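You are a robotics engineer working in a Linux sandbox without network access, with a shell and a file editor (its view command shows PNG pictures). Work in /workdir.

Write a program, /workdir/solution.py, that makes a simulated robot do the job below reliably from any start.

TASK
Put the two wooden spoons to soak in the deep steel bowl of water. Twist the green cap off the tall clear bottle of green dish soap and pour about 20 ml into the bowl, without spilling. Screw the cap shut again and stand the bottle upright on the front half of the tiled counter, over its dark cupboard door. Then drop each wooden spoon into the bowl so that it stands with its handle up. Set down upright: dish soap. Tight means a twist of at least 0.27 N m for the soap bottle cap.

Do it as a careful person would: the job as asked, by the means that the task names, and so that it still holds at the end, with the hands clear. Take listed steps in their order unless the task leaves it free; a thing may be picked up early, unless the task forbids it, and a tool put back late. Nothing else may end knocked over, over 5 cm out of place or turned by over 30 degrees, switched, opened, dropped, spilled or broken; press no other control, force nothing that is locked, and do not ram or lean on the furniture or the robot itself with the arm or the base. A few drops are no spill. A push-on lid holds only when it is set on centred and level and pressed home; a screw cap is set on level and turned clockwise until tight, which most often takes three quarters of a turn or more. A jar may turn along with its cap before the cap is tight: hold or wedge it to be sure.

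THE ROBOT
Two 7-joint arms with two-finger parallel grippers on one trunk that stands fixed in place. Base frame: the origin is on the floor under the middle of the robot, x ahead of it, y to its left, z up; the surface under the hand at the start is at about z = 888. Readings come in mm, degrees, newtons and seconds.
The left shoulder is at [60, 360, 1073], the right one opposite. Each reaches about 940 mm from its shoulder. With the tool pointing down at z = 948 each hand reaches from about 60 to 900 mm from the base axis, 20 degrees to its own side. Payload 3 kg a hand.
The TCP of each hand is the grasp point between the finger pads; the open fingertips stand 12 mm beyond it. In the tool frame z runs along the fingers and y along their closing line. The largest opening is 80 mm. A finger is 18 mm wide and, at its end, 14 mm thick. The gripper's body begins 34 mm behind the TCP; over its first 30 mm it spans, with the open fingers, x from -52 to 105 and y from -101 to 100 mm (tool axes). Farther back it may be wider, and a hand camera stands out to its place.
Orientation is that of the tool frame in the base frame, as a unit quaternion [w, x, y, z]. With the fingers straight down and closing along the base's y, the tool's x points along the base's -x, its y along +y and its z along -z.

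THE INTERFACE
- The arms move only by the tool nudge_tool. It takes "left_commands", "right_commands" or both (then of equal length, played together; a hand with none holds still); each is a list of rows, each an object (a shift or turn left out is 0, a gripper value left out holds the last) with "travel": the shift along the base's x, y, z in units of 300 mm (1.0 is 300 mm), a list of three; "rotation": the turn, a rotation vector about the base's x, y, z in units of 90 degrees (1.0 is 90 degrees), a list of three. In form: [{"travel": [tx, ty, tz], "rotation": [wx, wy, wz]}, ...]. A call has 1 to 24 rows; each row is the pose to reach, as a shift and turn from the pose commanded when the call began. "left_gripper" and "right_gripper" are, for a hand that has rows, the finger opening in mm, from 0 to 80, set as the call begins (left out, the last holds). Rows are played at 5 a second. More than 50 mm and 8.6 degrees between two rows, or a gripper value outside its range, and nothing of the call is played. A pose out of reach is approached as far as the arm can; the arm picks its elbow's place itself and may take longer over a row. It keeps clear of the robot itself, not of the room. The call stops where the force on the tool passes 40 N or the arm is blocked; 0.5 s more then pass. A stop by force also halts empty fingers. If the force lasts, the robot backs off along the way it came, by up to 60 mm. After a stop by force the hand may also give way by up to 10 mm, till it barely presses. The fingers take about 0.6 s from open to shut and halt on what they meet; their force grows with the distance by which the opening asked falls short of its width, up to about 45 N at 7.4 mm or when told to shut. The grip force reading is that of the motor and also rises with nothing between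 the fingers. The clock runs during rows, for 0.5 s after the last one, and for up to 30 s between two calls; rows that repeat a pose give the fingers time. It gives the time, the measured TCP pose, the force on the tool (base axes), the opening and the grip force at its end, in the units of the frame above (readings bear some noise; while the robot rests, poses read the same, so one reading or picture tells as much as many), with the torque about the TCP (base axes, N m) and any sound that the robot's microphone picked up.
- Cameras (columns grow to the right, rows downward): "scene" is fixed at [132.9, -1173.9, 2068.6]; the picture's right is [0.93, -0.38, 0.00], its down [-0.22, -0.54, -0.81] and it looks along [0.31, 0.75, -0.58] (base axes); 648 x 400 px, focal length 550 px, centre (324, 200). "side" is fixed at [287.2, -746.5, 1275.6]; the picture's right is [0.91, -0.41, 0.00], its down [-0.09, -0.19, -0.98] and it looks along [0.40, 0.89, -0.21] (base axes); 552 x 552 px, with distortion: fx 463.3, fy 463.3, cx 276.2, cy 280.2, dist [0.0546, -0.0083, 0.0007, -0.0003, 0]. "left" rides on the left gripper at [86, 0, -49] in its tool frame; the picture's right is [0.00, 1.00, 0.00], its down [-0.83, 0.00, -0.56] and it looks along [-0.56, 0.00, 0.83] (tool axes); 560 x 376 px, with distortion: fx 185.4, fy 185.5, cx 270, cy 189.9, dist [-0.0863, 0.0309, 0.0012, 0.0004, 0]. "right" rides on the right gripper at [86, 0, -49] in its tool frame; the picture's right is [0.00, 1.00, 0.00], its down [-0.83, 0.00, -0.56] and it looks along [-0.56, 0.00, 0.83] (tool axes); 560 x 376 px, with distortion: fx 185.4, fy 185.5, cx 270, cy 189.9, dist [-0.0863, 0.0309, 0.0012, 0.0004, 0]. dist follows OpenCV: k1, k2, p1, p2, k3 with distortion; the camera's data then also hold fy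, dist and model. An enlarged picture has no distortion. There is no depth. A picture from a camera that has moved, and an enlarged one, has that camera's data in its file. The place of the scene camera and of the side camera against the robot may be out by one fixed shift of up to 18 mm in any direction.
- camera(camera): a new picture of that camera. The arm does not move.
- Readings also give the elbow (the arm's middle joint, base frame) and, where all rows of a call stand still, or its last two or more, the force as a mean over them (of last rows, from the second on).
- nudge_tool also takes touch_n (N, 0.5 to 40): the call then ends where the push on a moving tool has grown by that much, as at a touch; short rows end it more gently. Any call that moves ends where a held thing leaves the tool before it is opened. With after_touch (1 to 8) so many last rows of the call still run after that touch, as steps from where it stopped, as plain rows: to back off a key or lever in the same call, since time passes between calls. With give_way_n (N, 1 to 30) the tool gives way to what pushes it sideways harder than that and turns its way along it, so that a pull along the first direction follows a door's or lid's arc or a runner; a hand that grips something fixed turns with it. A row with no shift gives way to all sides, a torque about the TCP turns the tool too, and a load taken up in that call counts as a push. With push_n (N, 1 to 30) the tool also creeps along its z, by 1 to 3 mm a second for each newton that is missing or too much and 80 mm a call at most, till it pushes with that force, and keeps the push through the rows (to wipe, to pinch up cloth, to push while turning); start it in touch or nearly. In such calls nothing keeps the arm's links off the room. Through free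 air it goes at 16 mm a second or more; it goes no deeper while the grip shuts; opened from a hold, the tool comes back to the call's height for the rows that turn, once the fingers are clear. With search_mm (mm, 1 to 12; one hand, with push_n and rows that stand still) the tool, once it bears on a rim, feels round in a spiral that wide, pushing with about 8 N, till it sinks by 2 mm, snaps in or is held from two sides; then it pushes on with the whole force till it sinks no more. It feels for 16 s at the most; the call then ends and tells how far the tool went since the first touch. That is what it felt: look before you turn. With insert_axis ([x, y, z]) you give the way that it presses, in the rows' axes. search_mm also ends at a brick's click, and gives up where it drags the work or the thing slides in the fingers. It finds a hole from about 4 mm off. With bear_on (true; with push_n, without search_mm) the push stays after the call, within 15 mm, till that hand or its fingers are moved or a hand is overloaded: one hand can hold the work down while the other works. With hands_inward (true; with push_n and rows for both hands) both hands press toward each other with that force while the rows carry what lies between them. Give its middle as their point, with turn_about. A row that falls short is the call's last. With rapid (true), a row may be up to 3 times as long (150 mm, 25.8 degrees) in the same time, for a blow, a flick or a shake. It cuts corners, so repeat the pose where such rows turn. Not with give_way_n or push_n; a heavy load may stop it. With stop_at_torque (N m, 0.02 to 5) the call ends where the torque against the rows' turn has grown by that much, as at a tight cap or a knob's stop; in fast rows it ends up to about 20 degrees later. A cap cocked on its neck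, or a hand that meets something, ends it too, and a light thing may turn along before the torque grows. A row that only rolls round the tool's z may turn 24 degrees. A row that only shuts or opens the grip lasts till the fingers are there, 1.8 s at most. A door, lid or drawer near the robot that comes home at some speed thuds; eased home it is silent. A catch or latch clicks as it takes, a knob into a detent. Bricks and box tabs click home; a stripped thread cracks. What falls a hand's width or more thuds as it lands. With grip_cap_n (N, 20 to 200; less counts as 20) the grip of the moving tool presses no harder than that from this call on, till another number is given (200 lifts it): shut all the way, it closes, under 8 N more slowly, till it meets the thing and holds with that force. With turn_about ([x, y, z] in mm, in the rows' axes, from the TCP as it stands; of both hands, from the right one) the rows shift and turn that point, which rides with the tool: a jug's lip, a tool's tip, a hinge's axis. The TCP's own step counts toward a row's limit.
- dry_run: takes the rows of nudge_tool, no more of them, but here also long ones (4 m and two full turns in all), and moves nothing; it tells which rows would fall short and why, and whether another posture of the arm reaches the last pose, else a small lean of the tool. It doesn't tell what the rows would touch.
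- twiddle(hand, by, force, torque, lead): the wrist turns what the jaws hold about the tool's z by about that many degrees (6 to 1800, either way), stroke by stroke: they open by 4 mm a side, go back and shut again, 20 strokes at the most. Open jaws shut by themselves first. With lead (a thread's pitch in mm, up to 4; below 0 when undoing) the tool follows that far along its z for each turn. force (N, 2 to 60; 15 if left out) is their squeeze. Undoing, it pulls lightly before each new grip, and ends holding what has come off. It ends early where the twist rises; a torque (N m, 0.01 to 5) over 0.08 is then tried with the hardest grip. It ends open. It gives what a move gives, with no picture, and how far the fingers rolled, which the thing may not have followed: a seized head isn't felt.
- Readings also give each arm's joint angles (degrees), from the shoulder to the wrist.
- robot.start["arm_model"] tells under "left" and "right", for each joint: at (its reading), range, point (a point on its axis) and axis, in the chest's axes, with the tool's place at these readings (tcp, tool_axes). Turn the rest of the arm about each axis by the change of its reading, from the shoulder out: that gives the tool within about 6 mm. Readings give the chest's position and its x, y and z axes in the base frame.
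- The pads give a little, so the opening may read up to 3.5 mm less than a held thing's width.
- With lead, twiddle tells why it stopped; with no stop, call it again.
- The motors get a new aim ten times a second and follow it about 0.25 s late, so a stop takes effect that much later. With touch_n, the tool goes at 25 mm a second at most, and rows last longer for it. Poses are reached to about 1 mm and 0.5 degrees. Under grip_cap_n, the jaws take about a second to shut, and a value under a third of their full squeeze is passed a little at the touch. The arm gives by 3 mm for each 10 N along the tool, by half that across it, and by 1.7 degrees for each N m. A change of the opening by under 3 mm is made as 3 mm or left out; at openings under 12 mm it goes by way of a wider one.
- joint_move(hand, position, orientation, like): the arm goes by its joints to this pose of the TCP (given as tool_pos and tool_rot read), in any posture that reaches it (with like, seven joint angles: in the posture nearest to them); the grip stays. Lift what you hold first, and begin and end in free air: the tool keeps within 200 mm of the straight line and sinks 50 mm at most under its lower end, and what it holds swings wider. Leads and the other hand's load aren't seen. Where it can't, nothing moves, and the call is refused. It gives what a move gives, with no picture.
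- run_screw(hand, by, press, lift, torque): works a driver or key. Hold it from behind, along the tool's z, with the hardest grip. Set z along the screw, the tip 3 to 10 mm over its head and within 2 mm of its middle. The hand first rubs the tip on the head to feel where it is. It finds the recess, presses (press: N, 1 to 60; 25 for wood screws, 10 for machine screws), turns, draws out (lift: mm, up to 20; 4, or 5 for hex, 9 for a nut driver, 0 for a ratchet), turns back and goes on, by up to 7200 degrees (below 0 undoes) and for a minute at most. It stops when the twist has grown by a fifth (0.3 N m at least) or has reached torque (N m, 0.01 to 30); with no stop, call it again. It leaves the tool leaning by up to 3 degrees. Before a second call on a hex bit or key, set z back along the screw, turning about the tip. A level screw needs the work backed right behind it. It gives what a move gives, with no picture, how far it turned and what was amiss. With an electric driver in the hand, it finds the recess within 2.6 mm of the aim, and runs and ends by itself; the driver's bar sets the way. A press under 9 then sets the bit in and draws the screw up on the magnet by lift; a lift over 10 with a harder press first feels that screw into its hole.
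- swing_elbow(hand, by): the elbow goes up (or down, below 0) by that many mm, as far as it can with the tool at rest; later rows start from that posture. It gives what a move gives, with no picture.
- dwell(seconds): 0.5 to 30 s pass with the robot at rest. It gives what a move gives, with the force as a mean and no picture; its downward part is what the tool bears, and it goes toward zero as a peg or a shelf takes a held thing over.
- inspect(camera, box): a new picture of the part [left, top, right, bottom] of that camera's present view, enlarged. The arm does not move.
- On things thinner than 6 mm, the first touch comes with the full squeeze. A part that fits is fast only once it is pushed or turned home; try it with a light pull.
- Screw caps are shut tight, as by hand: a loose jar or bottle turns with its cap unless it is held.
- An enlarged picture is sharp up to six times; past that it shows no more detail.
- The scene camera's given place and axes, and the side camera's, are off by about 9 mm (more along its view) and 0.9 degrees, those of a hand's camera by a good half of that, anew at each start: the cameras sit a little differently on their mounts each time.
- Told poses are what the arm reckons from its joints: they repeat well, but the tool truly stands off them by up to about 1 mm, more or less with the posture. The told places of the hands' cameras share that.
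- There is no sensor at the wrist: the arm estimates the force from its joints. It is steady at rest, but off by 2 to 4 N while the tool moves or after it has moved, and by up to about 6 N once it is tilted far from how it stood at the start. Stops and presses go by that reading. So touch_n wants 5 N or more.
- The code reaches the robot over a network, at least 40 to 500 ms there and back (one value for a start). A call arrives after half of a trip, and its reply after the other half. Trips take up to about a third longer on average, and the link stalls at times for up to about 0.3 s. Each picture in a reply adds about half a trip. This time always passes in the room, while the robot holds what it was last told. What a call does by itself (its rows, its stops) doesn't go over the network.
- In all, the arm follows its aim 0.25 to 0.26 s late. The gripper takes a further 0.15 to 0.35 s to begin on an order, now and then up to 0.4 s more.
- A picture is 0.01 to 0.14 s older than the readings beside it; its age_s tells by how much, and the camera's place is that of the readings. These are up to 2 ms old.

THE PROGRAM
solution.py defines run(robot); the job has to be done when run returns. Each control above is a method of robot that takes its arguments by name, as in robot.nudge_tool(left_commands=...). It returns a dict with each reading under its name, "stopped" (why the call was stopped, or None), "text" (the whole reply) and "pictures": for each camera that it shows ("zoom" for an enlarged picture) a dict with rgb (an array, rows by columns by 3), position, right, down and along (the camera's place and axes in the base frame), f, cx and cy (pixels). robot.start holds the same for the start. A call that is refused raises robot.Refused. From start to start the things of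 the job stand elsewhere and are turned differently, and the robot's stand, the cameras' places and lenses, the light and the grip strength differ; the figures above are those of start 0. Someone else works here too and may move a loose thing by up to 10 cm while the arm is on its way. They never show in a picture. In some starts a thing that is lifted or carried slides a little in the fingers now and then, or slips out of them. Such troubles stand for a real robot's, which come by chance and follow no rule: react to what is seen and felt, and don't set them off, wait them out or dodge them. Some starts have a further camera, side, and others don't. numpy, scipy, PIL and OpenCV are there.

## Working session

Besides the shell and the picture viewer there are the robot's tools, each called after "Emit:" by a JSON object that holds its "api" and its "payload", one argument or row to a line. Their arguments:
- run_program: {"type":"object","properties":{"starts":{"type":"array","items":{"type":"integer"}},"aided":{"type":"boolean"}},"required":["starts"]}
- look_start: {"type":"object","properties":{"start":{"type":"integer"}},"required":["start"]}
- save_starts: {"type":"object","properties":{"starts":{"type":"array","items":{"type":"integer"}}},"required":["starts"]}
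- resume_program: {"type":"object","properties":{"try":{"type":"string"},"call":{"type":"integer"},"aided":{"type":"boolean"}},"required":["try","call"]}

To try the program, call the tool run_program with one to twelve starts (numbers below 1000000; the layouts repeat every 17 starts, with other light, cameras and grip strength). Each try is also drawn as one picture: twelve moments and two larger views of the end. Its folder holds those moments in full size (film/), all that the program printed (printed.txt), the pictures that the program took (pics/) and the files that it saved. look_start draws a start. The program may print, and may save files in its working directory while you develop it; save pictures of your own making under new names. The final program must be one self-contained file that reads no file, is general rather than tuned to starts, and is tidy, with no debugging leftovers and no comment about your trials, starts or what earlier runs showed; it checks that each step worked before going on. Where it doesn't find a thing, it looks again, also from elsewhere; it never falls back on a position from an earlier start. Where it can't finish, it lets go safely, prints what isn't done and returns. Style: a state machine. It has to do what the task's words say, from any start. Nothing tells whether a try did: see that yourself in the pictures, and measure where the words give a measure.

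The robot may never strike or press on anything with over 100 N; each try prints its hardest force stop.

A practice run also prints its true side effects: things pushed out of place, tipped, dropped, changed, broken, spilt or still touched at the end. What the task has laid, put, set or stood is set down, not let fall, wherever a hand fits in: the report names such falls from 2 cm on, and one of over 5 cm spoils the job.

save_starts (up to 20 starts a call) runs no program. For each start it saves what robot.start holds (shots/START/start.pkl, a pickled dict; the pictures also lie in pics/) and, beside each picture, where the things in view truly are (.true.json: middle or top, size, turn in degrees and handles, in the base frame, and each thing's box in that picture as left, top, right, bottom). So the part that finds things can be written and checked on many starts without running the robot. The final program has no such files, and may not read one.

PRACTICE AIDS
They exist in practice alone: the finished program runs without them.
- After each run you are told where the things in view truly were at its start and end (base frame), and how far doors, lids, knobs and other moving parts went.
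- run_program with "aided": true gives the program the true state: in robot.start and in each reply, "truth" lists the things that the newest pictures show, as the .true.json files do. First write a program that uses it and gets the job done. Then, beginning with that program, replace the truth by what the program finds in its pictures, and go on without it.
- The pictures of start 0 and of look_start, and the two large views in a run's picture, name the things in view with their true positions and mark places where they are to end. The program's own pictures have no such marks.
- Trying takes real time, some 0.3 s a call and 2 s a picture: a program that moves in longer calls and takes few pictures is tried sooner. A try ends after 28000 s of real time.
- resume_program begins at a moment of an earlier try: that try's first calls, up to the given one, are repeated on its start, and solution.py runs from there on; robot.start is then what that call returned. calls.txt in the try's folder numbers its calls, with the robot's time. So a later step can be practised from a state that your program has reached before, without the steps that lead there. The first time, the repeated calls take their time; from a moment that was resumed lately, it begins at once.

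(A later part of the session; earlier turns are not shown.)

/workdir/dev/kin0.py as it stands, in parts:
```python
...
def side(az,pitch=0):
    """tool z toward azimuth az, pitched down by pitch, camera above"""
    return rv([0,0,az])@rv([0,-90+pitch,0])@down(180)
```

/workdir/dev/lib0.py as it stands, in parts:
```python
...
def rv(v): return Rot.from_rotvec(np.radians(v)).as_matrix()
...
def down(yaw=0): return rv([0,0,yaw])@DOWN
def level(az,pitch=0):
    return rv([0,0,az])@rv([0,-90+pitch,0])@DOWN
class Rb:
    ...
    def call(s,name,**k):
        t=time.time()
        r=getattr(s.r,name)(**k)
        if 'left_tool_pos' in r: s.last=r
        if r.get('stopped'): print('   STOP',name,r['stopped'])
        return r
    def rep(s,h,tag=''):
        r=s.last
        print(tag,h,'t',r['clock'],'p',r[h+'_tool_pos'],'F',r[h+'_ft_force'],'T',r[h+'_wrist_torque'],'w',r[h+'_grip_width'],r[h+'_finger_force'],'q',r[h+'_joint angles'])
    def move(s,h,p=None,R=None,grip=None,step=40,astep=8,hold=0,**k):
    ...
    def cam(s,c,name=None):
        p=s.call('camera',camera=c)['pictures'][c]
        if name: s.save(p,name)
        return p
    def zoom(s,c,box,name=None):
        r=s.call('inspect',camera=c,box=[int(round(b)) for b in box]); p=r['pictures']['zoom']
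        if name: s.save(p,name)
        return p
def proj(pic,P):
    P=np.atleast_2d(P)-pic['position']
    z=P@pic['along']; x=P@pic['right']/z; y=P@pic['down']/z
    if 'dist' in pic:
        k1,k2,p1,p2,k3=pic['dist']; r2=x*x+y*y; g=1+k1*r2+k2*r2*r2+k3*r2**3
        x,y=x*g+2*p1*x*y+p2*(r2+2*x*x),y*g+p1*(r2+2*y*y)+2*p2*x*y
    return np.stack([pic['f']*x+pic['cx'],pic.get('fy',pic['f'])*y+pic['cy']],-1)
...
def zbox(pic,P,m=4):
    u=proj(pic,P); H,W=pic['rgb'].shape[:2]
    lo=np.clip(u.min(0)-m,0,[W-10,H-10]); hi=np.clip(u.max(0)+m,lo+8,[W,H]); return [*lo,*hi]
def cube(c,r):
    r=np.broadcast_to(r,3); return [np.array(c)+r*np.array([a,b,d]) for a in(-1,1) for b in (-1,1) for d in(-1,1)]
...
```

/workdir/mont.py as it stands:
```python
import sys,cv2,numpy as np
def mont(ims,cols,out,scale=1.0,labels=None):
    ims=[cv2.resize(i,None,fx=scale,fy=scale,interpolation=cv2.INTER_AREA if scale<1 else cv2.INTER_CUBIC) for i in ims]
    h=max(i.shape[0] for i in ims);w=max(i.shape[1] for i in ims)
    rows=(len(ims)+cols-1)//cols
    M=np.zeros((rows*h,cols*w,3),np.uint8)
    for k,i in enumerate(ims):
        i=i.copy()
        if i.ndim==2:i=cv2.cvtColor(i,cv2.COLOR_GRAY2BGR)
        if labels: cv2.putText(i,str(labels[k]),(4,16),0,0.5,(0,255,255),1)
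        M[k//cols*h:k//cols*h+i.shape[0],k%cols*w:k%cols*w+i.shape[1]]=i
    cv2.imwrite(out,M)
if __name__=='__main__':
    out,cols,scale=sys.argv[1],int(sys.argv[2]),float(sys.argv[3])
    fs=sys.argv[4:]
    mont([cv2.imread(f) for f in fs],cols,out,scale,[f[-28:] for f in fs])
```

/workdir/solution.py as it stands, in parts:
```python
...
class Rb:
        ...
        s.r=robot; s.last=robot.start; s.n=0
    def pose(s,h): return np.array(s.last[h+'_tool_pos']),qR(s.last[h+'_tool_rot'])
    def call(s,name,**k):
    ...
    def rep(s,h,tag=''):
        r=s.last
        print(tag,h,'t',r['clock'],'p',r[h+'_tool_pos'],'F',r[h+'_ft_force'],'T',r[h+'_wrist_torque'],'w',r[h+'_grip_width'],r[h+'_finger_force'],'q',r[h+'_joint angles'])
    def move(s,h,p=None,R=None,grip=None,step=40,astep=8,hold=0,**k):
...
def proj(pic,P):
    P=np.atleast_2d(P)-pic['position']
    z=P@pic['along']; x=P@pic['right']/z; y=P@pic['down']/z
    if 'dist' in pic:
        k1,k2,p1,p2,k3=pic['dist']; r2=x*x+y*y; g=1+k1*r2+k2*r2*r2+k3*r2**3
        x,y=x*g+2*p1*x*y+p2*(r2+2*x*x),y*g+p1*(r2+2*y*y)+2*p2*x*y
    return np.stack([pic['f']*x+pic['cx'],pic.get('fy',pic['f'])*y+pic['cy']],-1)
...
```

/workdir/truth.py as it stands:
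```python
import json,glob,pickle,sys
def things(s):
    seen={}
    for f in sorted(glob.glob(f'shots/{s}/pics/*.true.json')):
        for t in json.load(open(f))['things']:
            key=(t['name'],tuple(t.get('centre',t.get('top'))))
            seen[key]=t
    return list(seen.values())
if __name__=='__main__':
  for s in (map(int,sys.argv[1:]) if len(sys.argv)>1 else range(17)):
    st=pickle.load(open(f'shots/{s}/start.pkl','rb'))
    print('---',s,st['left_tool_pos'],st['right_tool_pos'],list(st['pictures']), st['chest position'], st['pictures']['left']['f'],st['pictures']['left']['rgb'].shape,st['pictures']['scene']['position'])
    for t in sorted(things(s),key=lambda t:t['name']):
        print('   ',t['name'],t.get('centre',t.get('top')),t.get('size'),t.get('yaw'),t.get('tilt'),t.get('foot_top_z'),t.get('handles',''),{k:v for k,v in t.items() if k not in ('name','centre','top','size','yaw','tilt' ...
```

```bash
cd /workdir; cat runs/005_start0/calls.txt | tail -8 | tr '\n' ';'; cat > dev/e4.py <<'E'
def extra(r): return ' | '.join(l for l in r['text'].split('\n') if not l.startswith(('left','right','chest')))
def run(robot):
    b=Rb(robot); st=robot.start
    B=np.array([631,208,888.])
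    pr,Rr=b.pose('right')
    lip=Rr.T@(B+[0,0,263]-pr)+[0,0,12]; print('lip',lip)
    b.move('left',B+[0,0,330])
    b.move('left',[480,260,1250],down(-20))
    R=level(-20,34); d=rv([0,0,-20])@[1,0,0]
    camoff=np.array([86,0,-49.])
    for k,z in enumerate((20,140,250)):
        b.move('left',B+[0,0,max(z,70)]-d*300-R@camoff,R,hold=3); b.rep('left')
        pic=b.cam('left','up%d'%k)
        b.zoom('left',zbox(pic,cube(B+[0,0,z],[35,35,50])),'upz%d'%k)
    b.move('right',pr+[0,0,60])
    L=np.array([715,-195,965.])
    def pose(th,L=L):
        R=side(70,th); return L-R@lip,R
    b.move('right',*pose(30,L+[-40,80,230])); b.rep('right')
    b.move('right',*pose(60,L+[0,0,130])); b.rep('right')
    b.move('right',*pose(80,L+[0,0,40]),hold=2); b.rep('right')
    b.move('right',*pose(85),hold=2); b.rep('right')
    C=L-rv([0,0,70])@[60,0,0]
    b.move('left',C+[0,0,10]-d*270-R@camoff,R,hold=3); b.rep('left')
    for th in (85,88,90,92,94,96,98,100,102,105,110,115):
        p,Rt=pose(th)
        r=b.move('right',p,Rt,astep=0.5,step=2,hold=2); print(th,extra(r))
        for j in range(3):
            pic=b.cam('left','p%d'%th) if j==0 else pic
            b.zoom('left',zbox(pic,cube(C+[0,0,-5],[20,80,30])),'pz%d_%d'%(th,j))
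            if j<2: r=b.call('dwell',seconds=3); 
        b.rep('right',extra(r))
    print(b.last['truth'])
E
cat dev/lib0.py dev/kin0.py dev/e4.py > solution.py
```

```text
16 25.1 s nudge_tool;17 57.5 s twiddle;18 57.6 s camera;19 60.6 s nudge_tool;20 60.7 s camera;21 61.0 s inspect;22 61.2 s camera;23 61.4 s inspect;
```

Emit:
{"api": "resume_program", "payload": {
  "try": "runs/005_start0",
  "call": 19,
  "aided": true
}}

```text
start 0: the program ran to its end; ended at 212 s after 101 calls; force stops 0; side effects: dish soap tipped; dish soap/cap tipped; dish soap is still touched; dish soap/cap is still touched; picture: runs/006_start0/film.png
truly, at the start (base frame, mm): dish soap bottle middle [631.0, 208.0, 1019.0], turned 1.0 degrees; mixer bowl middle [738.0, -188.0, 835.0], turned -90.0 degrees; tiled counter top [630.0, 200.0, 888.0], turned -90.0 degrees; wooden spoon middle [514.0, 32.0, 896.0], turned -91.0 degrees; wooden spoon middle [867.0, 113.0, 896.0], turned -3.0 degrees; soap bottle cap middle [631.0, 208.0, 1148.0], turned 1.0 degrees
truly, at the end (base frame, mm): dish soap bottle middle [677.0, -302.0, 1031.0], turned -110.0 degrees; mixer bowl middle [735.0, -188.0, 835.0], turned -88.0 degrees; tiled counter top [630.0, 200.0, 888.0], turned -90.0 degrees; wooden spoon middle [514.0, 32.0, 896.0], turned -91.0 degrees; wooden spoon middle [867.0, 113.0, 896.0], turned -3.0 degrees; soap bottle cap middle [525.0, -190.0, 1018.0], turned -21.0 degrees; hand sink cold tap middle [879.0, -214.0, 947.0], turned to 0.0 degrees (shut 0.0, open 90.0); hand sink hot tap middle [879.0, -110.0, 947.0], turned to 0.0 degrees (shut 0.0, open 90.0); plug-in night light middle [1027.0, -497.0, 1105.0], turned -90.0 degrees
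truly, parts that move: hand soap pump slides from 0 (shut) to 13 (open) mm: -0 at the start, -0 to -0 on the way, -0 at the end; hand sink hot tap turns from 0 (shut) to 90 (open) degrees: 0 at the start, 0 to 0 on the way, 0 at the end; hand sink cold tap turns from 0 (shut) to 90 (open) degrees: 0 at the start, 0 to 0 on the way, 0 at the end
.9 q [-4.8, 14.5, 8.2, 109.7, -8.9, 58.7, 117.9]
98 clock: 150.1
clock: 158.0 right t 158.0 p [661.5, -343.7, 1007.7] F [3.2, 1.4, -4.6] T [-0.43, 0.55, 0.01] w 38.6 44.8 q [-4.0, 14.6, 8.0, 108.5, -10.6, 60.9, 119.3]
100 clock: 160.1
clock: 168.1 right t 168.1 p [662.4, -341.7, 1012.7] F [1.8, 1.6, -1.3] T [-0.4, 0.32, 0.0] w 38.6 45.1 q [6.3, 14.9, -2.3, 107.0, -9.6, 62.8, 118.9]
102 clock: 170.2
clock: 178.2 right t 178.2 p [663.5, -340.2, 1018.7] F [1.7, 1.4, -1.9] T [-0.16, 0.38, -0.11] w 38.6 45.5 q [12.1, 15.1, -7.9, 106.0, -9.7, 64.2, 118.7]
105 clock: 180.9
clock: 188.8 right t 188.8 p [663.6, -338.2, 1025.6] F [-0.1, 4.0, -4.3] T [-0.47, 0.18, 0.06] w 38.6 44.8 q [24.4, 16.4, -20.4, 104.3, -8.9, 66.6, 118.7]
110 clock: 192.1
clock: 200.1 right t 200.1 p [666.3, -331.7, 1039.7] F [1.3, 1.7, -2.0] T [-0.15, 0.35, -0.04] w 38.6 45.3 q [31.9, 18.8, -27.2, 100.2, -10.0, 71.9, 119.4]
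115 clock: 203.6
clock: 211.6 right t 211.6 p [668.2, -325.2, 1051.8] F [1.6, 2.3, -2.8] T [-0.32, 0.53, 0.06] w 38.6 45.3 q [38.4, 21.9, -33.4, 96.0, -10.8, 77.1, 119.3]
[{'name': 'dish soap bottle', 'centre': [677.0, -302.0, 1031.0], 'size': [82.0, 50.0, 262.0], 'yaw': -110.0, 'tilt': 115, 'foot_top_z': [937.0, 1124.0]}, {'name': 'mixer bowl', 'centre': [735.0, -188.0, 835.0], 'size': [237.0, 200.0, 150.0], 'yaw': -88.0, 'tilt': 9, 'foot_top_z': [737.0, 933.0], 'handles': [[737.0, -302.0, 845.0]]}, {'name': 'wooden spoon', 'centre': [514.0, 32.0, 896.0], 'size': [299.0, 48.0, 16.0], 'yaw': -91.0, 'tilt': 0, 'foot_top_z': [888.0, 904.0], 'handles': [[516.0, 91.0, 894.0]]}, {'name': 'wooden spoon', 'centre': [867.0, 113.0, 896.0], 'size': [299.0, 48.0, 16.0], 'yaw': -3.0, 'tilt': 0, 'foot_top_z': [888.0, 904.0], 'handles': [[808.0, 117.0, 894.0]]}, {'name': 'soap bottle cap', 'centre': [525.0, -190.0, 1018.0], 'size': [32.0, 31.0, 17.0], 'yaw': -21.0, 'tilt': 56, 'foot_top_z': [1000.0, 1036.0]}, {'name': 'hand sink cold tap', 'centre': [879.0, -214.0, 947.0], 'handles': [[855.0, -214.0, 972.0]], 'moves': 'turns', 'axis': [0.0, 0.0, 1.0], 'pivot': [883.0, -214.0, 922.0], 'now': 0.0, 'shut_open': [0.0, 90.0]}, {'name': 'hand sink hot tap', 'centre': [879.0, -110.0, 947.0], 'handles': [[855.0, -110.0, 972.0]], 'moves': 'turns', 'axis': [0.0, 0.0, -1.0], 'pivot': [883.0, -110.0, 922.0], 'now': 0.0, 'shut_open': [0.0, 90.0]}, {'name': 'plug-in night light', 'centre': [1027.0, -497.0, 1105.0], 'size': [62.0, 28.0, 84.0], 'yaw': -90.0, 'tilt': 0, 'foot_top_z': [1063.0, 1147.0]}]
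```

```bash
cd /workdir; d=runs/006_start0; cut -c1-200 $d/printed.txt | head -16;  python3 mont.py v/m1.png 4 0.8 runs/005_start0/l_off.png runs/005_start0/l_offz.png runs/005_start0/s_offz.png $d/up0.png $d/upz0.png $d/upz1.png $d/upz2.png $d/p90.png;  python3 mont.py v/m2.png 4 0.75 $d/pz{85,88,90,92,94,96,98,100,102,105,110,115}_{0,2}.png
```

```text
lip [162.11  -0.86  19.91]
 left t 69.0 p [432.3, 281.3, 1002.5] F [1.3, 2.5, 1.5] T [-0.03, 0.1, -0.1] w 30.4 45.1 q [-18.4, -40.2, 42.5, 169.1, 135.1, 24.1, -117.5]
 left t 71.1 p [433.2, 279.9, 1072.2] F [3.1, 1.1, 1.3] T [-0.06, 0.21, -0.1] w 30.4 45.1 q [-4.0, -45.8, 29.6, 168.3, 109.1, 14.0, -93.7]
 left t 73.6 p [432.1, 280.5, 1181.5] F [2.3, 1.1, 2.3] T [0.01, 0.39, -0.11] w 30.4 44.8 q [-5.9, -59.8, 21.8, 166.7, 64.9, 24.9, -54.2]
 right t 78.7 p [642.7, -206.6, 1064.8] F [-1.2, -0.1, -3.4] T [0.08, -0.29, -0.13] w 38.6 45.1 q [-17.9, 4.7, 22.3, 124.7, 76.8, 52.6, 61.8]
 right t 80.1 p [664.2, -337.4, 1031.1] F [-1.1, 0.6, -0.6] T [-0.28, -0.13, -0.09] w 38.6 45.4 q [-18.3, 9.2, 14.7, 116.9, 35.3, 50.7, 83.9]
 right t 82.6 p [659.5, -348.6, 996.6] F [-0.5, 1.1, -2.2] T [-0.06, -0.05, 0.05] w 38.6 45.6 q [-11.7, 12.0, 11.3, 115.7, 8.8, 49.6, 103.8]
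 right t 83.8 p [659.9, -348.8, 970.7] F [1.0, -0.1, -3.3] T [0.08, 0.18, 0.03] w 38.6 45.8 q [-9.8, 14.7, 10.2, 115.5, 3.2, 48.4, 108.1]
 left t 87.7 p [523.6, -189.6, 1019.0] F [2.3, 2.3, 2.3] T [-0.27, 0.41, -0.26] w 30.4 44.9 q [-94.9, -43.4, 149.8, 80.8, 133.6, -27.2, -94.4]
85 clock: 88.9
clock: 96.8 right t 96.8 p [660.1, -348.3, 970.3] F [0.5, -0.1, -1.3] T [-0.04, 0.06, 0.14] w 38.6 45.7 q [-9.6, 14.9, 10.1, 115.3, 2.6, 48.7, 108.1]
88 clock: 99.3
clock: 107.4 right t 107.4 p [660.4, -349.3, 979.5] F [0.5, 1.5, -1.3] T [-0.07, 0.27, -0.13] w 38.6 44.9 q [-8.4, 14.4, 9.5, 114.3, -0.3, 50.7, 111.0]
90 clock: 109.6
clock: 117.6 right t 117.6 p [660.4, -347.1, 984.7] F [2.2, 1.3, -3.1] T [-0.25, 0.31, 0.15] w 38.6 45.1 q [-7.2, 14.3, 9.0, 113.1, -3.1, 52.8, 113.6]
92 clock: 119.7
```

View /workdir/v/m1.png

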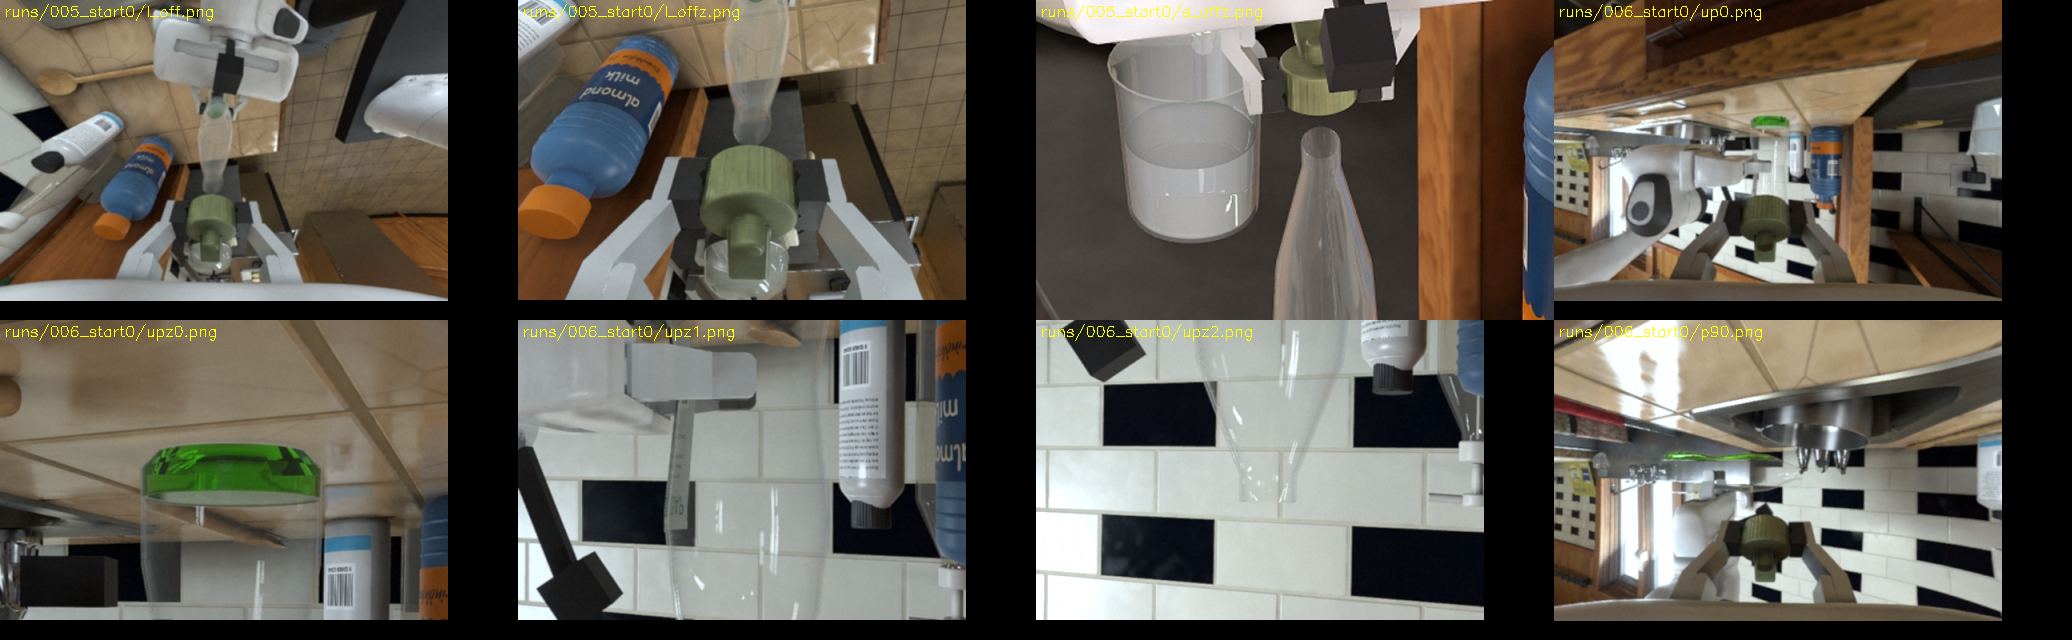

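View /workdir/v/m2.png

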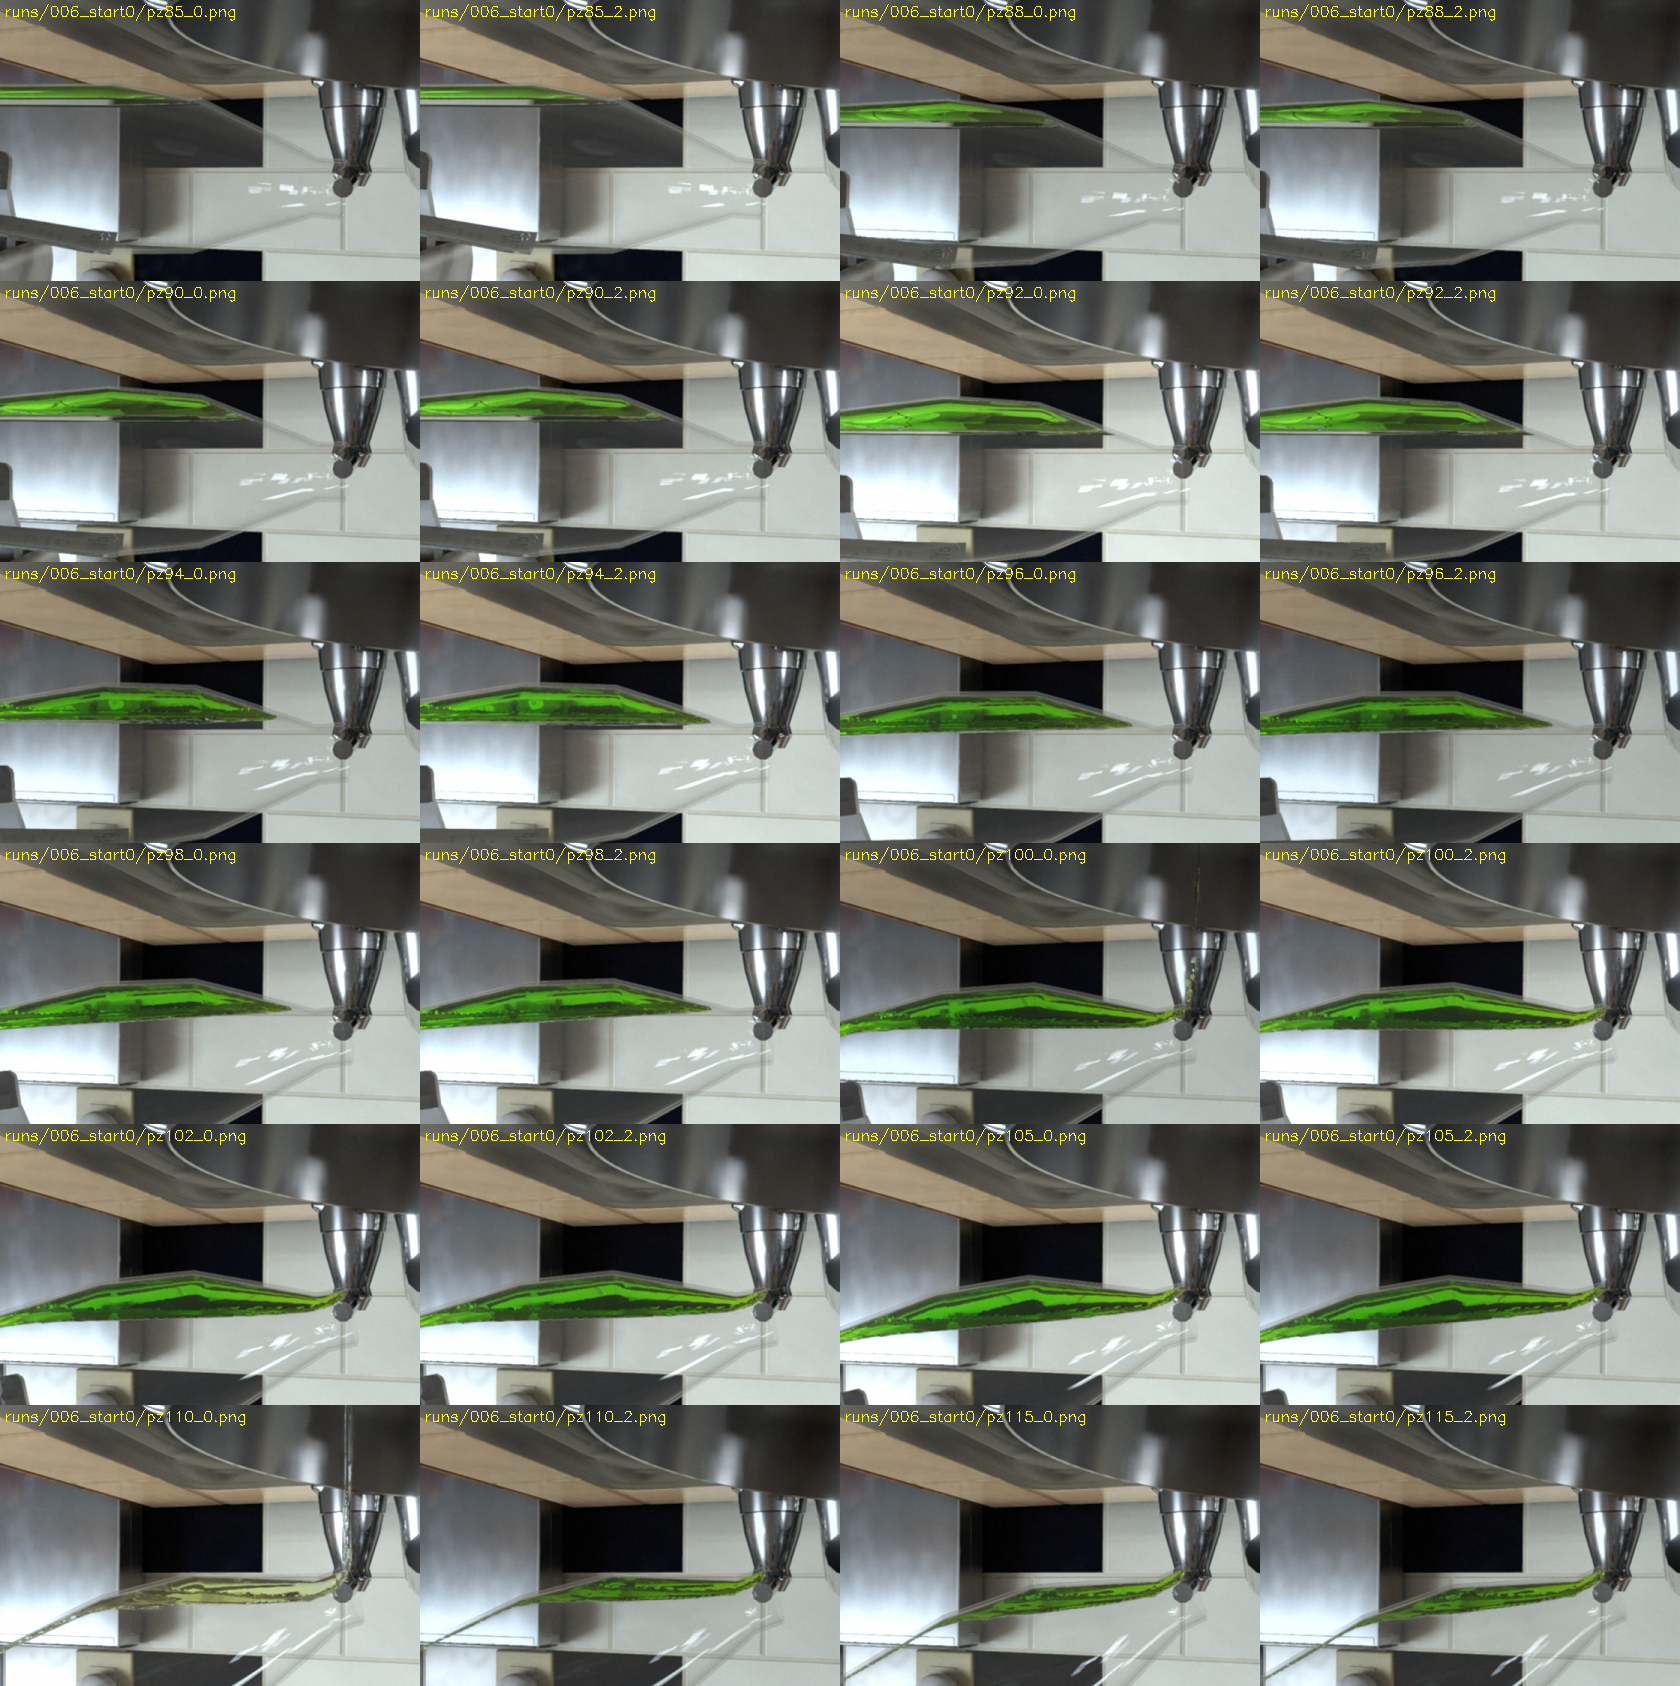

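```bash
cd /workdir
cat > dev/t2.py <<'E'
exec(open('dev/lib0.py').read())
def rect(pic,o,u,v,ur,vr,res):
    U,V=np.meshgrid(np.arange(ur[0],ur[1],res),np.arange(vr[1],vr[0],-res))
    P=o+U[...,None]*u+V[...,None]*v
    m=proj(pic,P.reshape(-1,3)).reshape(*U.shape,2).astype(np.float32)
    return cv2.remap(pic['rgb'],m[...,0],m[...,1],cv2.INTER_CUBIC)
d='runs/006_start0/'
u=rv([0,0,70])@[1,0,0]; B=np.array([631,208,889.])
ims=[]
for k,vr in ((0,(-20,80)),(1,(80,200)),(2,(190,280))):
    pic,r=pickle.load(open(d+'upz%d.pkl'%k,'rb')); print(pic['f'])
    im=rect(pic,B,u,np.array([0,0,1.]),(-60,60),vr,0.2)[:,:,::-1].copy()
    for z in range(-20,281,10):
        y=int((vr[1]-z)/0.2); cv2.line(im,(0,y),(15,y),(0,0,255)); cv2.putText(im,str(z),(16,y+4),0,0.4,(0,0,255))
    for x in range(-50,51,10):
        for z in range(-20,281,10): cv2.circle(im,(int((x+60)/.2),int((vr[1]-z)/.2)),1,(0,0,255),-1)
    ims.append(im)
exec(open('mont.py').read().split('if __name__')[0]); mont(ims,3,'v/m1.png')
E
python3 dev/t2.py
```

```text
853.9
853.0
853.0
```

View /workdir/v/m1.png

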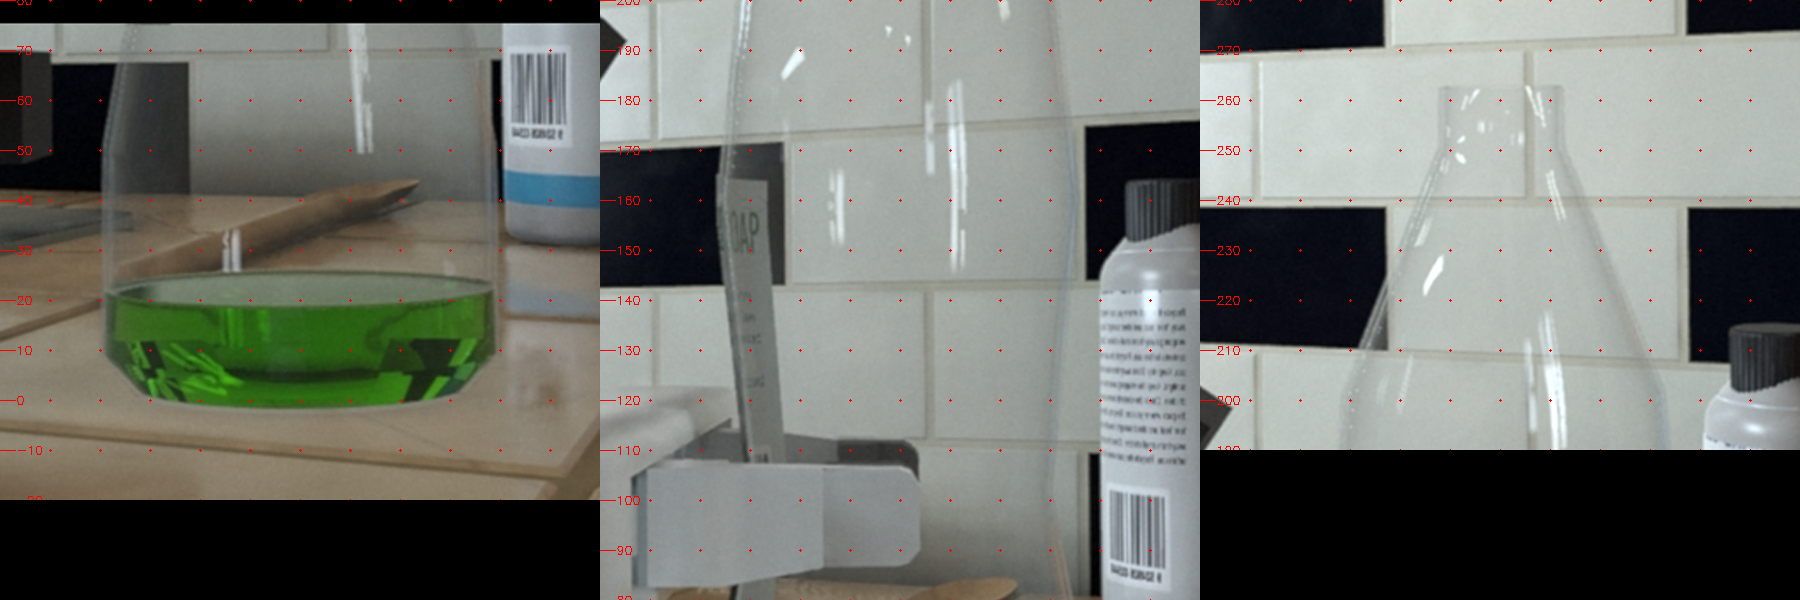

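```bash
cd /workdir; cat > dev/t3.py <<'E'
exec(open('dev/lib0.py').read())
Z=[1,10,50,100,160,200,250,262];A=np.array([33,40.5,41,32,36,33,12.7,12.7])-1
z=np.arange(1.25,262,.5);a=np.interp(z,Z,A)
def vol(th,h,ra=1,rb=.61):
    t=np.radians(th) # height of point = z cos t - x sin t
    x0=(z*np.cos(t)-h)/np.sin(t)/(a*ra); x0=np.clip(x0,-1,1)
    return ((np.arccos(x0)-x0*np.sqrt(1-x0**2))*a*a*ra*rb).sum()*.5/1000
for th in (85,88,90,92,94,96,98,100,102,105,108,110,112,115):
    t=np.radians(th)
    o=[]
    for ra,rb in ((1,.61),(1,1),(.78,.78),(.61,.61)):
        h=max(262*np.cos(t)-11.7*ra*np.sin(t),250*np.cos(t)-11.7*ra*np.sin(t)); o.append(vol(th,h,ra,rb))
    print(th,np.array(o))
def rect(pic,o,u,v,ur,vr,res):
    U,V=np.meshgrid(np.arange(ur[0],ur[1],res),np.arange(vr[1],vr[0],-res))
    P=o+U[...,None]*u+V[...,None]*v
    m=proj(pic,P.reshape(-1,3)).reshape(*U.shape,2).astype(np.float32)
    return cv2.remap(pic['rgb'],m[...,0],m[...,1],cv2.INTER_CUBIC)
d='runs/006_start0/'
u=rv([0,0,70])@[1,0,0]; L=np.array([715,-195,965.]); ims=[]
for th in (90,96,98,102,105,110):
    pic,r=pickle.load(open(d+'p%d.pkl'%th,'rb'))
    im0=rect(pic,L,u,np.array([0,0,1.]),(-270,20),(-45,35),0.33)[:,:,::-1].copy()
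    pic,r=pickle.load(open(d+'pz%d_2.pkl'%th,'rb'))
    im=rect(pic,L,u,np.array([0,0,1.]),(-270,20),(-45,35),0.33)[:,:,::-1].copy()
    im[im.sum(2)==0]=im0[im.sum(2)==0]
    t=np.radians(th)
    for zz,aa in zip(z[::6],a[::6]):
        dz,dx=zz-262,aa-11.7
        X=dz*np.sin(t)+dx*np.cos(t);Y=dz*np.cos(t)-dx*np.sin(t)
        cv2.circle(im,(int((X+270)/.33),int((35-Y)/.33)),1,(0,0,255),-1)
    ims.append(im)
exec(open('mont.py').read().split('if __name__')[0]); mont(ims,2,'v/m1.png',labels=(90,96,98,102,105,110))
E
python3 dev/t3.py
```

```text
85 [275.27 451.26 309.56 215.26]
88 [199.1  326.39 212.76 141.17]
90 [149.72 245.45 149.33  91.33]
92 [106.98 175.38  95.4   49.94]
94 [ 68.66 112.56  49.99  19.15]
96 [37.8  61.97 21.95  8.61]
98 [20.43 33.5  12.82  4.1 ]
100 [13.46 22.06  7.12  1.67]
102 [ 8.56 14.03  3.57  0.52]
105 [3.84 6.3  0.95 0.13]
108 [1.42 2.33 0.2  0.17]
110 [0.58 0.95 0.24 0.21]
112 [0.2  0.32 0.27 0.24]
115 [0.24 0.39 0.34 0.29]
```

View /workdir/v/m1.png

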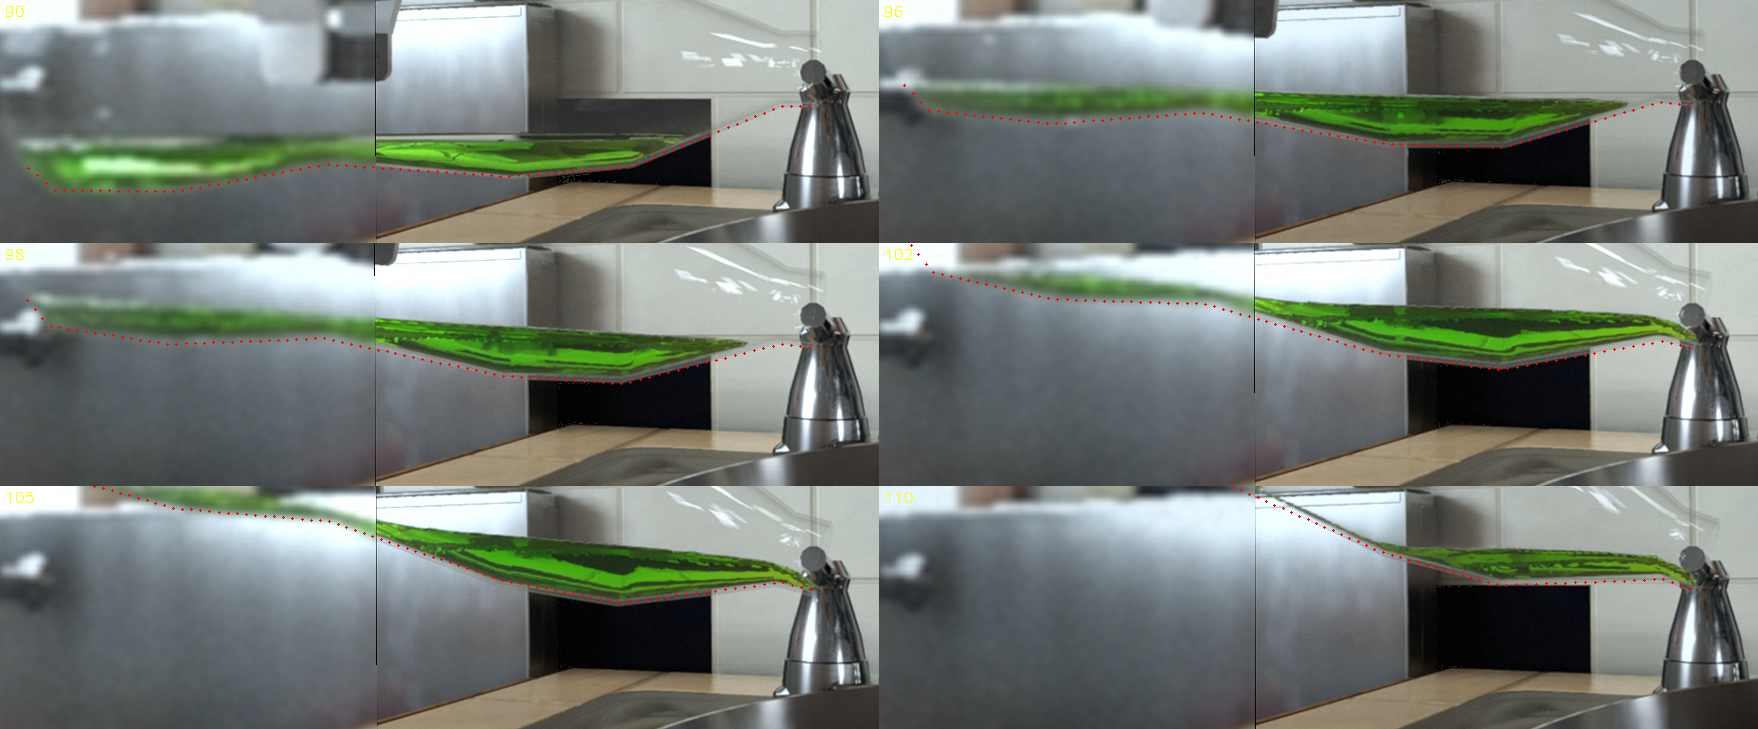

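```bash
cd /workdir
cat > dev/a_base.py <<'E'
import cv2
import numpy as np
from scipy import ndimage, optimize
from scipy.spatial.transform import Rotation

# Lengths are in mm, angles in degrees, volumes in ml; places are in the base frame.
UP = np.array([0.0, 0.0, 1.0])
HANDS = ("left", "right")
CAMERA_AT = np.array([86.0, 0.0, -49.0])    # a hand camera's place in its tool frame


class Trouble(Exception):
    """A step did not work."""


# ---------------------------------------------------------------- geometry

def turn(vector):
    return Rotation.from_rotvec(np.radians(vector)).as_matrix()


def turn_of(matrix):
    return np.degrees(Rotation.from_matrix(matrix).as_rotvec())


def heading(azimuth):
    a = np.radians(azimuth)
    return np.array([np.cos(a), np.sin(a), 0.0])


def azimuth_of(vector):
    return float(np.degrees(np.arctan2(vector[1], vector[0])))


def wrap(angle, period=360.0):
    return (angle + period / 2) % period - period / 2


def norm(vector):
    return float(np.linalg.norm(vector))


def at_height(point, z):
    return np.array([point[0], point[1], z], float)


def downward(yaw=0.0, lean=0.0):
    """Fingers down with the camera looking toward yaw, swung toward yaw by lean."""
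    return turn([0, 0, yaw]) @ turn([0, -lean, 0]) @ np.diag([-1.0, 1.0, -1.0])


def sideways(azimuth, pitch=0.0):
    """Fingers level toward azimuth with the camera on top, dipped by pitch."""
    return downward(azimuth + 180, pitch - 90)


def between(a, b, step=40.0, swing=8.0):
    """Poses along the straight way from pose a (left out) to pose b."""
    shift, spin = b[0] - a[0], turn_of(b[1] @ a[1].T)
    n = max(1, int(np.ceil(max(norm(shift) / step, norm(spin) / swing))))
    return [(a[0] + shift * i / n, turn(spin * i / n) @ a[1]) for i in range(1, n + 1)]


def along(poses, step=40.0, swing=8.0):
    return [pose for a, b in zip(poses, poses[1:]) for pose in between(a, b, step, swing)]
E
cat > dev/b_rig.py <<'E'


# ---------------------------------------------------------------- the robot

class Rig:
    """The robot's controls in terms of absolute poses (position, rotation matrix)."""

    def __init__(self, robot):
        self.robot = robot
        self.now = robot.start
        self.aim = {hand: self.pose(hand) for hand in HANDS}

    def call(self, name, **args):
        reply = getattr(self.robot, name)(**args)
        if "left_tool_pos" in reply:
            self.now = reply
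        return reply

    def pose(self, hand):
        w, x, y, z = self.now[hand + "_tool_rot"]
        return np.array(self.now[hand + "_tool_pos"], float), Rotation.from_quat([x, y, z, w]).as_matrix()

    def joints(self, hand):
        return np.array(self.now[hand + "_joint angles"], float)

    def force(self, hand):
        return np.array(self.now[hand + "_ft_force"], float)

    def width(self, hand):
        return self.now[hand + "_grip_width"]

    def play(self, hand, poses, grip=None, **options):
        """Run through the poses, one a row. Returns why it stopped early, or None."""
        poses = list(poses)
        while poses:
            p0, r0 = self.aim[hand]
            rows = []
            for p, r in poses[:24]:
                spin = turn_of(r @ r0.T)
                if norm(spin) > 170:
                    break
                rows.append({"travel": ((p - p0) / 300).tolist(), "rotation": (spin / 90).tolist()})
            args = {hand + "_commands": rows, **options}
            if grip is not None:
                args[hand + "_gripper"] = float(grip)
            stopped = self.call("nudge_tool", **args)["stopped"]
            if stopped or "push_n" in options:
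                self.aim[hand] = self.pose(hand)
                return stopped
            self.aim[hand] = poses[len(rows) - 1]
            poses = poses[len(rows):]
        return None

    def move(self, hand, *poses, step=40.0, swing=8.0, rest=1, **options):
        way = along([self.aim[hand], *poses], step, swing)
        return self.play(hand, way + way[-1:] * rest, **options)

    def shift(self, hand, by, **options):
        p, r = self.aim[hand]
        return self.move(hand, (p + by, r), **options)

    def grip(self, hand, width):
        self.play(hand, [self.aim[hand]] * 2, grip=width)
        return self.width(hand)

    def wait(self, seconds):
        self.call("dwell", seconds=seconds)

    def twiddle(self, hand, **args):
        reply = self.call("twiddle", hand=hand, **args)
        self.aim[hand] = self.pose(hand)
        return reply

    def by_joints(self, hand, pose, joints):
        x, y, z, w = Rotation.from_matrix(pose[1]).as_quat().tolist()
        reply = self.call("joint_move", hand=hand, position=pose[0].tolist(),
                          orientation=[w, x, y, z], like=joints.tolist())
        self.aim[hand] = self.pose(hand) if reply["stopped"] else pose
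        return reply["stopped"]
E
cat > dev/dbg.py <<'E'


import pickle,time
np.set_printoptions(precision=2,suppress=True,linewidth=200)
def rep(b,h,tag=''):
    r=b.now
    print(tag,h,'t',r['clock'],'p',r[h+'_tool_pos'],'F',r[h+'_ft_force'],'T',r[h+'_wrist_torque'],'w',r[h+'_grip_width'],r[h+'_finger_force'],'q',np.round(r[h+'_joint angles']).astype(int).tolist())
def extra(r): return ' | '.join(l for l in r['text'].split('\n') if not l.startswith(('left','right','chest')))
def ptruth(r,names=('dish soap bottle','soap bottle cap')):
    print('     ',*[(t['name'][-6:],t['centre'],t['yaw'],t['tilt']) for t in r.get('truth',[]) if t['name'] in names])
def tr(reply,name): return [t for t in reply['truth'] if t['name']==name]
def dsave(b,pic,name):
    cv2.imwrite(name+'.png',pic['rgb'][:,:,::-1]); pickle.dump((pic,{k:v for k,v in b.now.items() if k!='pictures'}),open(name+'.pkl','wb'))
def dproj(pic,P):
    P=np.atleast_2d(P)-pic['position']
    z=P@pic['along']; x=P@pic['right']/z; y=P@pic['down']/z
    if 'dist' in pic:
        k1,k2,p1,p2,k3=pic['dist']; r2=x*x+y*y; g=1+k1*r2+k2*r2*r2+k3*r2**3
        x,y=x*g+2*p1*x*y+p2*(r2+2*x*x),y*g+p1*(r2+2*y*y)+2*p2*x*y
    return np.stack([pic['f']*x+pic['cx'],pic.get('fy',pic['f'])*y+pic['cy']],-1)
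def dcam(b,c,name=None):
    p=b.call('camera',camera=c)['pictures'][c]
    if name: dsave(b,p,name)
    return p
def dzoom(b,c,pic,centre,r,name=None):
    r=np.broadcast_to(r,3); P=[np.array(centre)+r*np.array([a,e,d]) for a in(-1,1) for e in (-1,1) for d in(-1,1)]
    u=dproj(pic,P); H,W=pic['rgb'].shape[:2]
    lo=np.clip(u.min(0),0,[W-10,H-10]); hi=np.clip(u.max(0),lo+8,[W,H])
    p=b.call('inspect',camera=c,box=[int(x) for x in (*lo,*hi)])['pictures']['zoom']
    if name: dsave(b,p,name)
    return p
E
cat > dev/e5.py <<'E'
def run(robot):
    b=Rig(robot)
    B=np.array([631,208,888.])
    home=b.aim['right']; capoff=b.aim['left']
    lip=np.array([162,0,20.])
    r=b.call('dry_run',right_commands=[{'travel':[0,0,0.2]},{'travel':[2,0,0.2]}]); print(r['text'],list(r))
    def obs(el,rng=300):
        R=downward(-20,max(0,50-el))
        return B+[0,0,15]-heading(-20)*rng*np.cos(np.radians(el))+UP*rng*np.sin(np.radians(el))-R@CAMERA_AT,R
    b.move('left',(B+[0,0,320],capoff[1]),(obs(45,350)[0]+[0,0,100],downward(-20)))
    b.move('left',obs(45,350),rest=3); rep(b,'left'); pic=dcam(b,'left','o45'); dzoom(b,'left',pic,B+[0,0,12],[35,40,15],'m45')
    b.move('left',obs(20,300),rest=3); rep(b,'left'); pic=dcam(b,'left'); dzoom(b,'left',pic,B+[0,0,12],[35,40,15],'m20')
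    b.move('left',obs(30,300),rest=3); rep(b,'left'); pic=dcam(b,'left','o30'); dzoom(b,'left',pic,B+[0,0,12],[35,40,15],'m0')
    L=np.array([720,-195,970.])
    def pose(th,L=L):
        R=sideways(90,th); return L-R@lip,R
    way=[(home[0]+UP*50,home[1]),pose(20,L+[-60,140,250]),pose(55,L+[-20,30,150]),pose(80,L+[0,0,40]),pose(92)]
    for k,(th,T) in enumerate([(98,3),(100,3),(100,10),(101,3),(102,3),(103,3),(104,3),(104,10),(105,3),(106,3),(107,3),(108,3),(110,3)]):
        s=b.move('right',*way); 
        if k==0: rep(b,'right',s)
        s=b.play('right',[pose(a) for a in np.linspace(92,th,9)[1:]]+[pose(th)]*2)
        b.wait(T); R=b.pose('right')[1]; print(k+1,th,T,'tilt %.2f'%np.degrees(np.arccos(R[2,0])),s,extra(b.now))
        b.play('right',[pose(a) for a in np.linspace(th,92,4)[1:]])
        b.move('right',*way[::-1],(home[0]+UP*8,home[1])); b.move('right',home,step=4,rest=3)
        dzoom(b,'left',pic,B+[0,0,12],[35,40,15],'m%d'%(k+1))
        if k%4==0: ptruth(b.call('camera',camera='scene'),('dish soap bottle','mixer bowl'))
    rep(b,'right')
E
cat dev/a_base.py dev/b_rig.py dev/dbg.py dev/e5.py > solution.py
```

```text
(no output)
```

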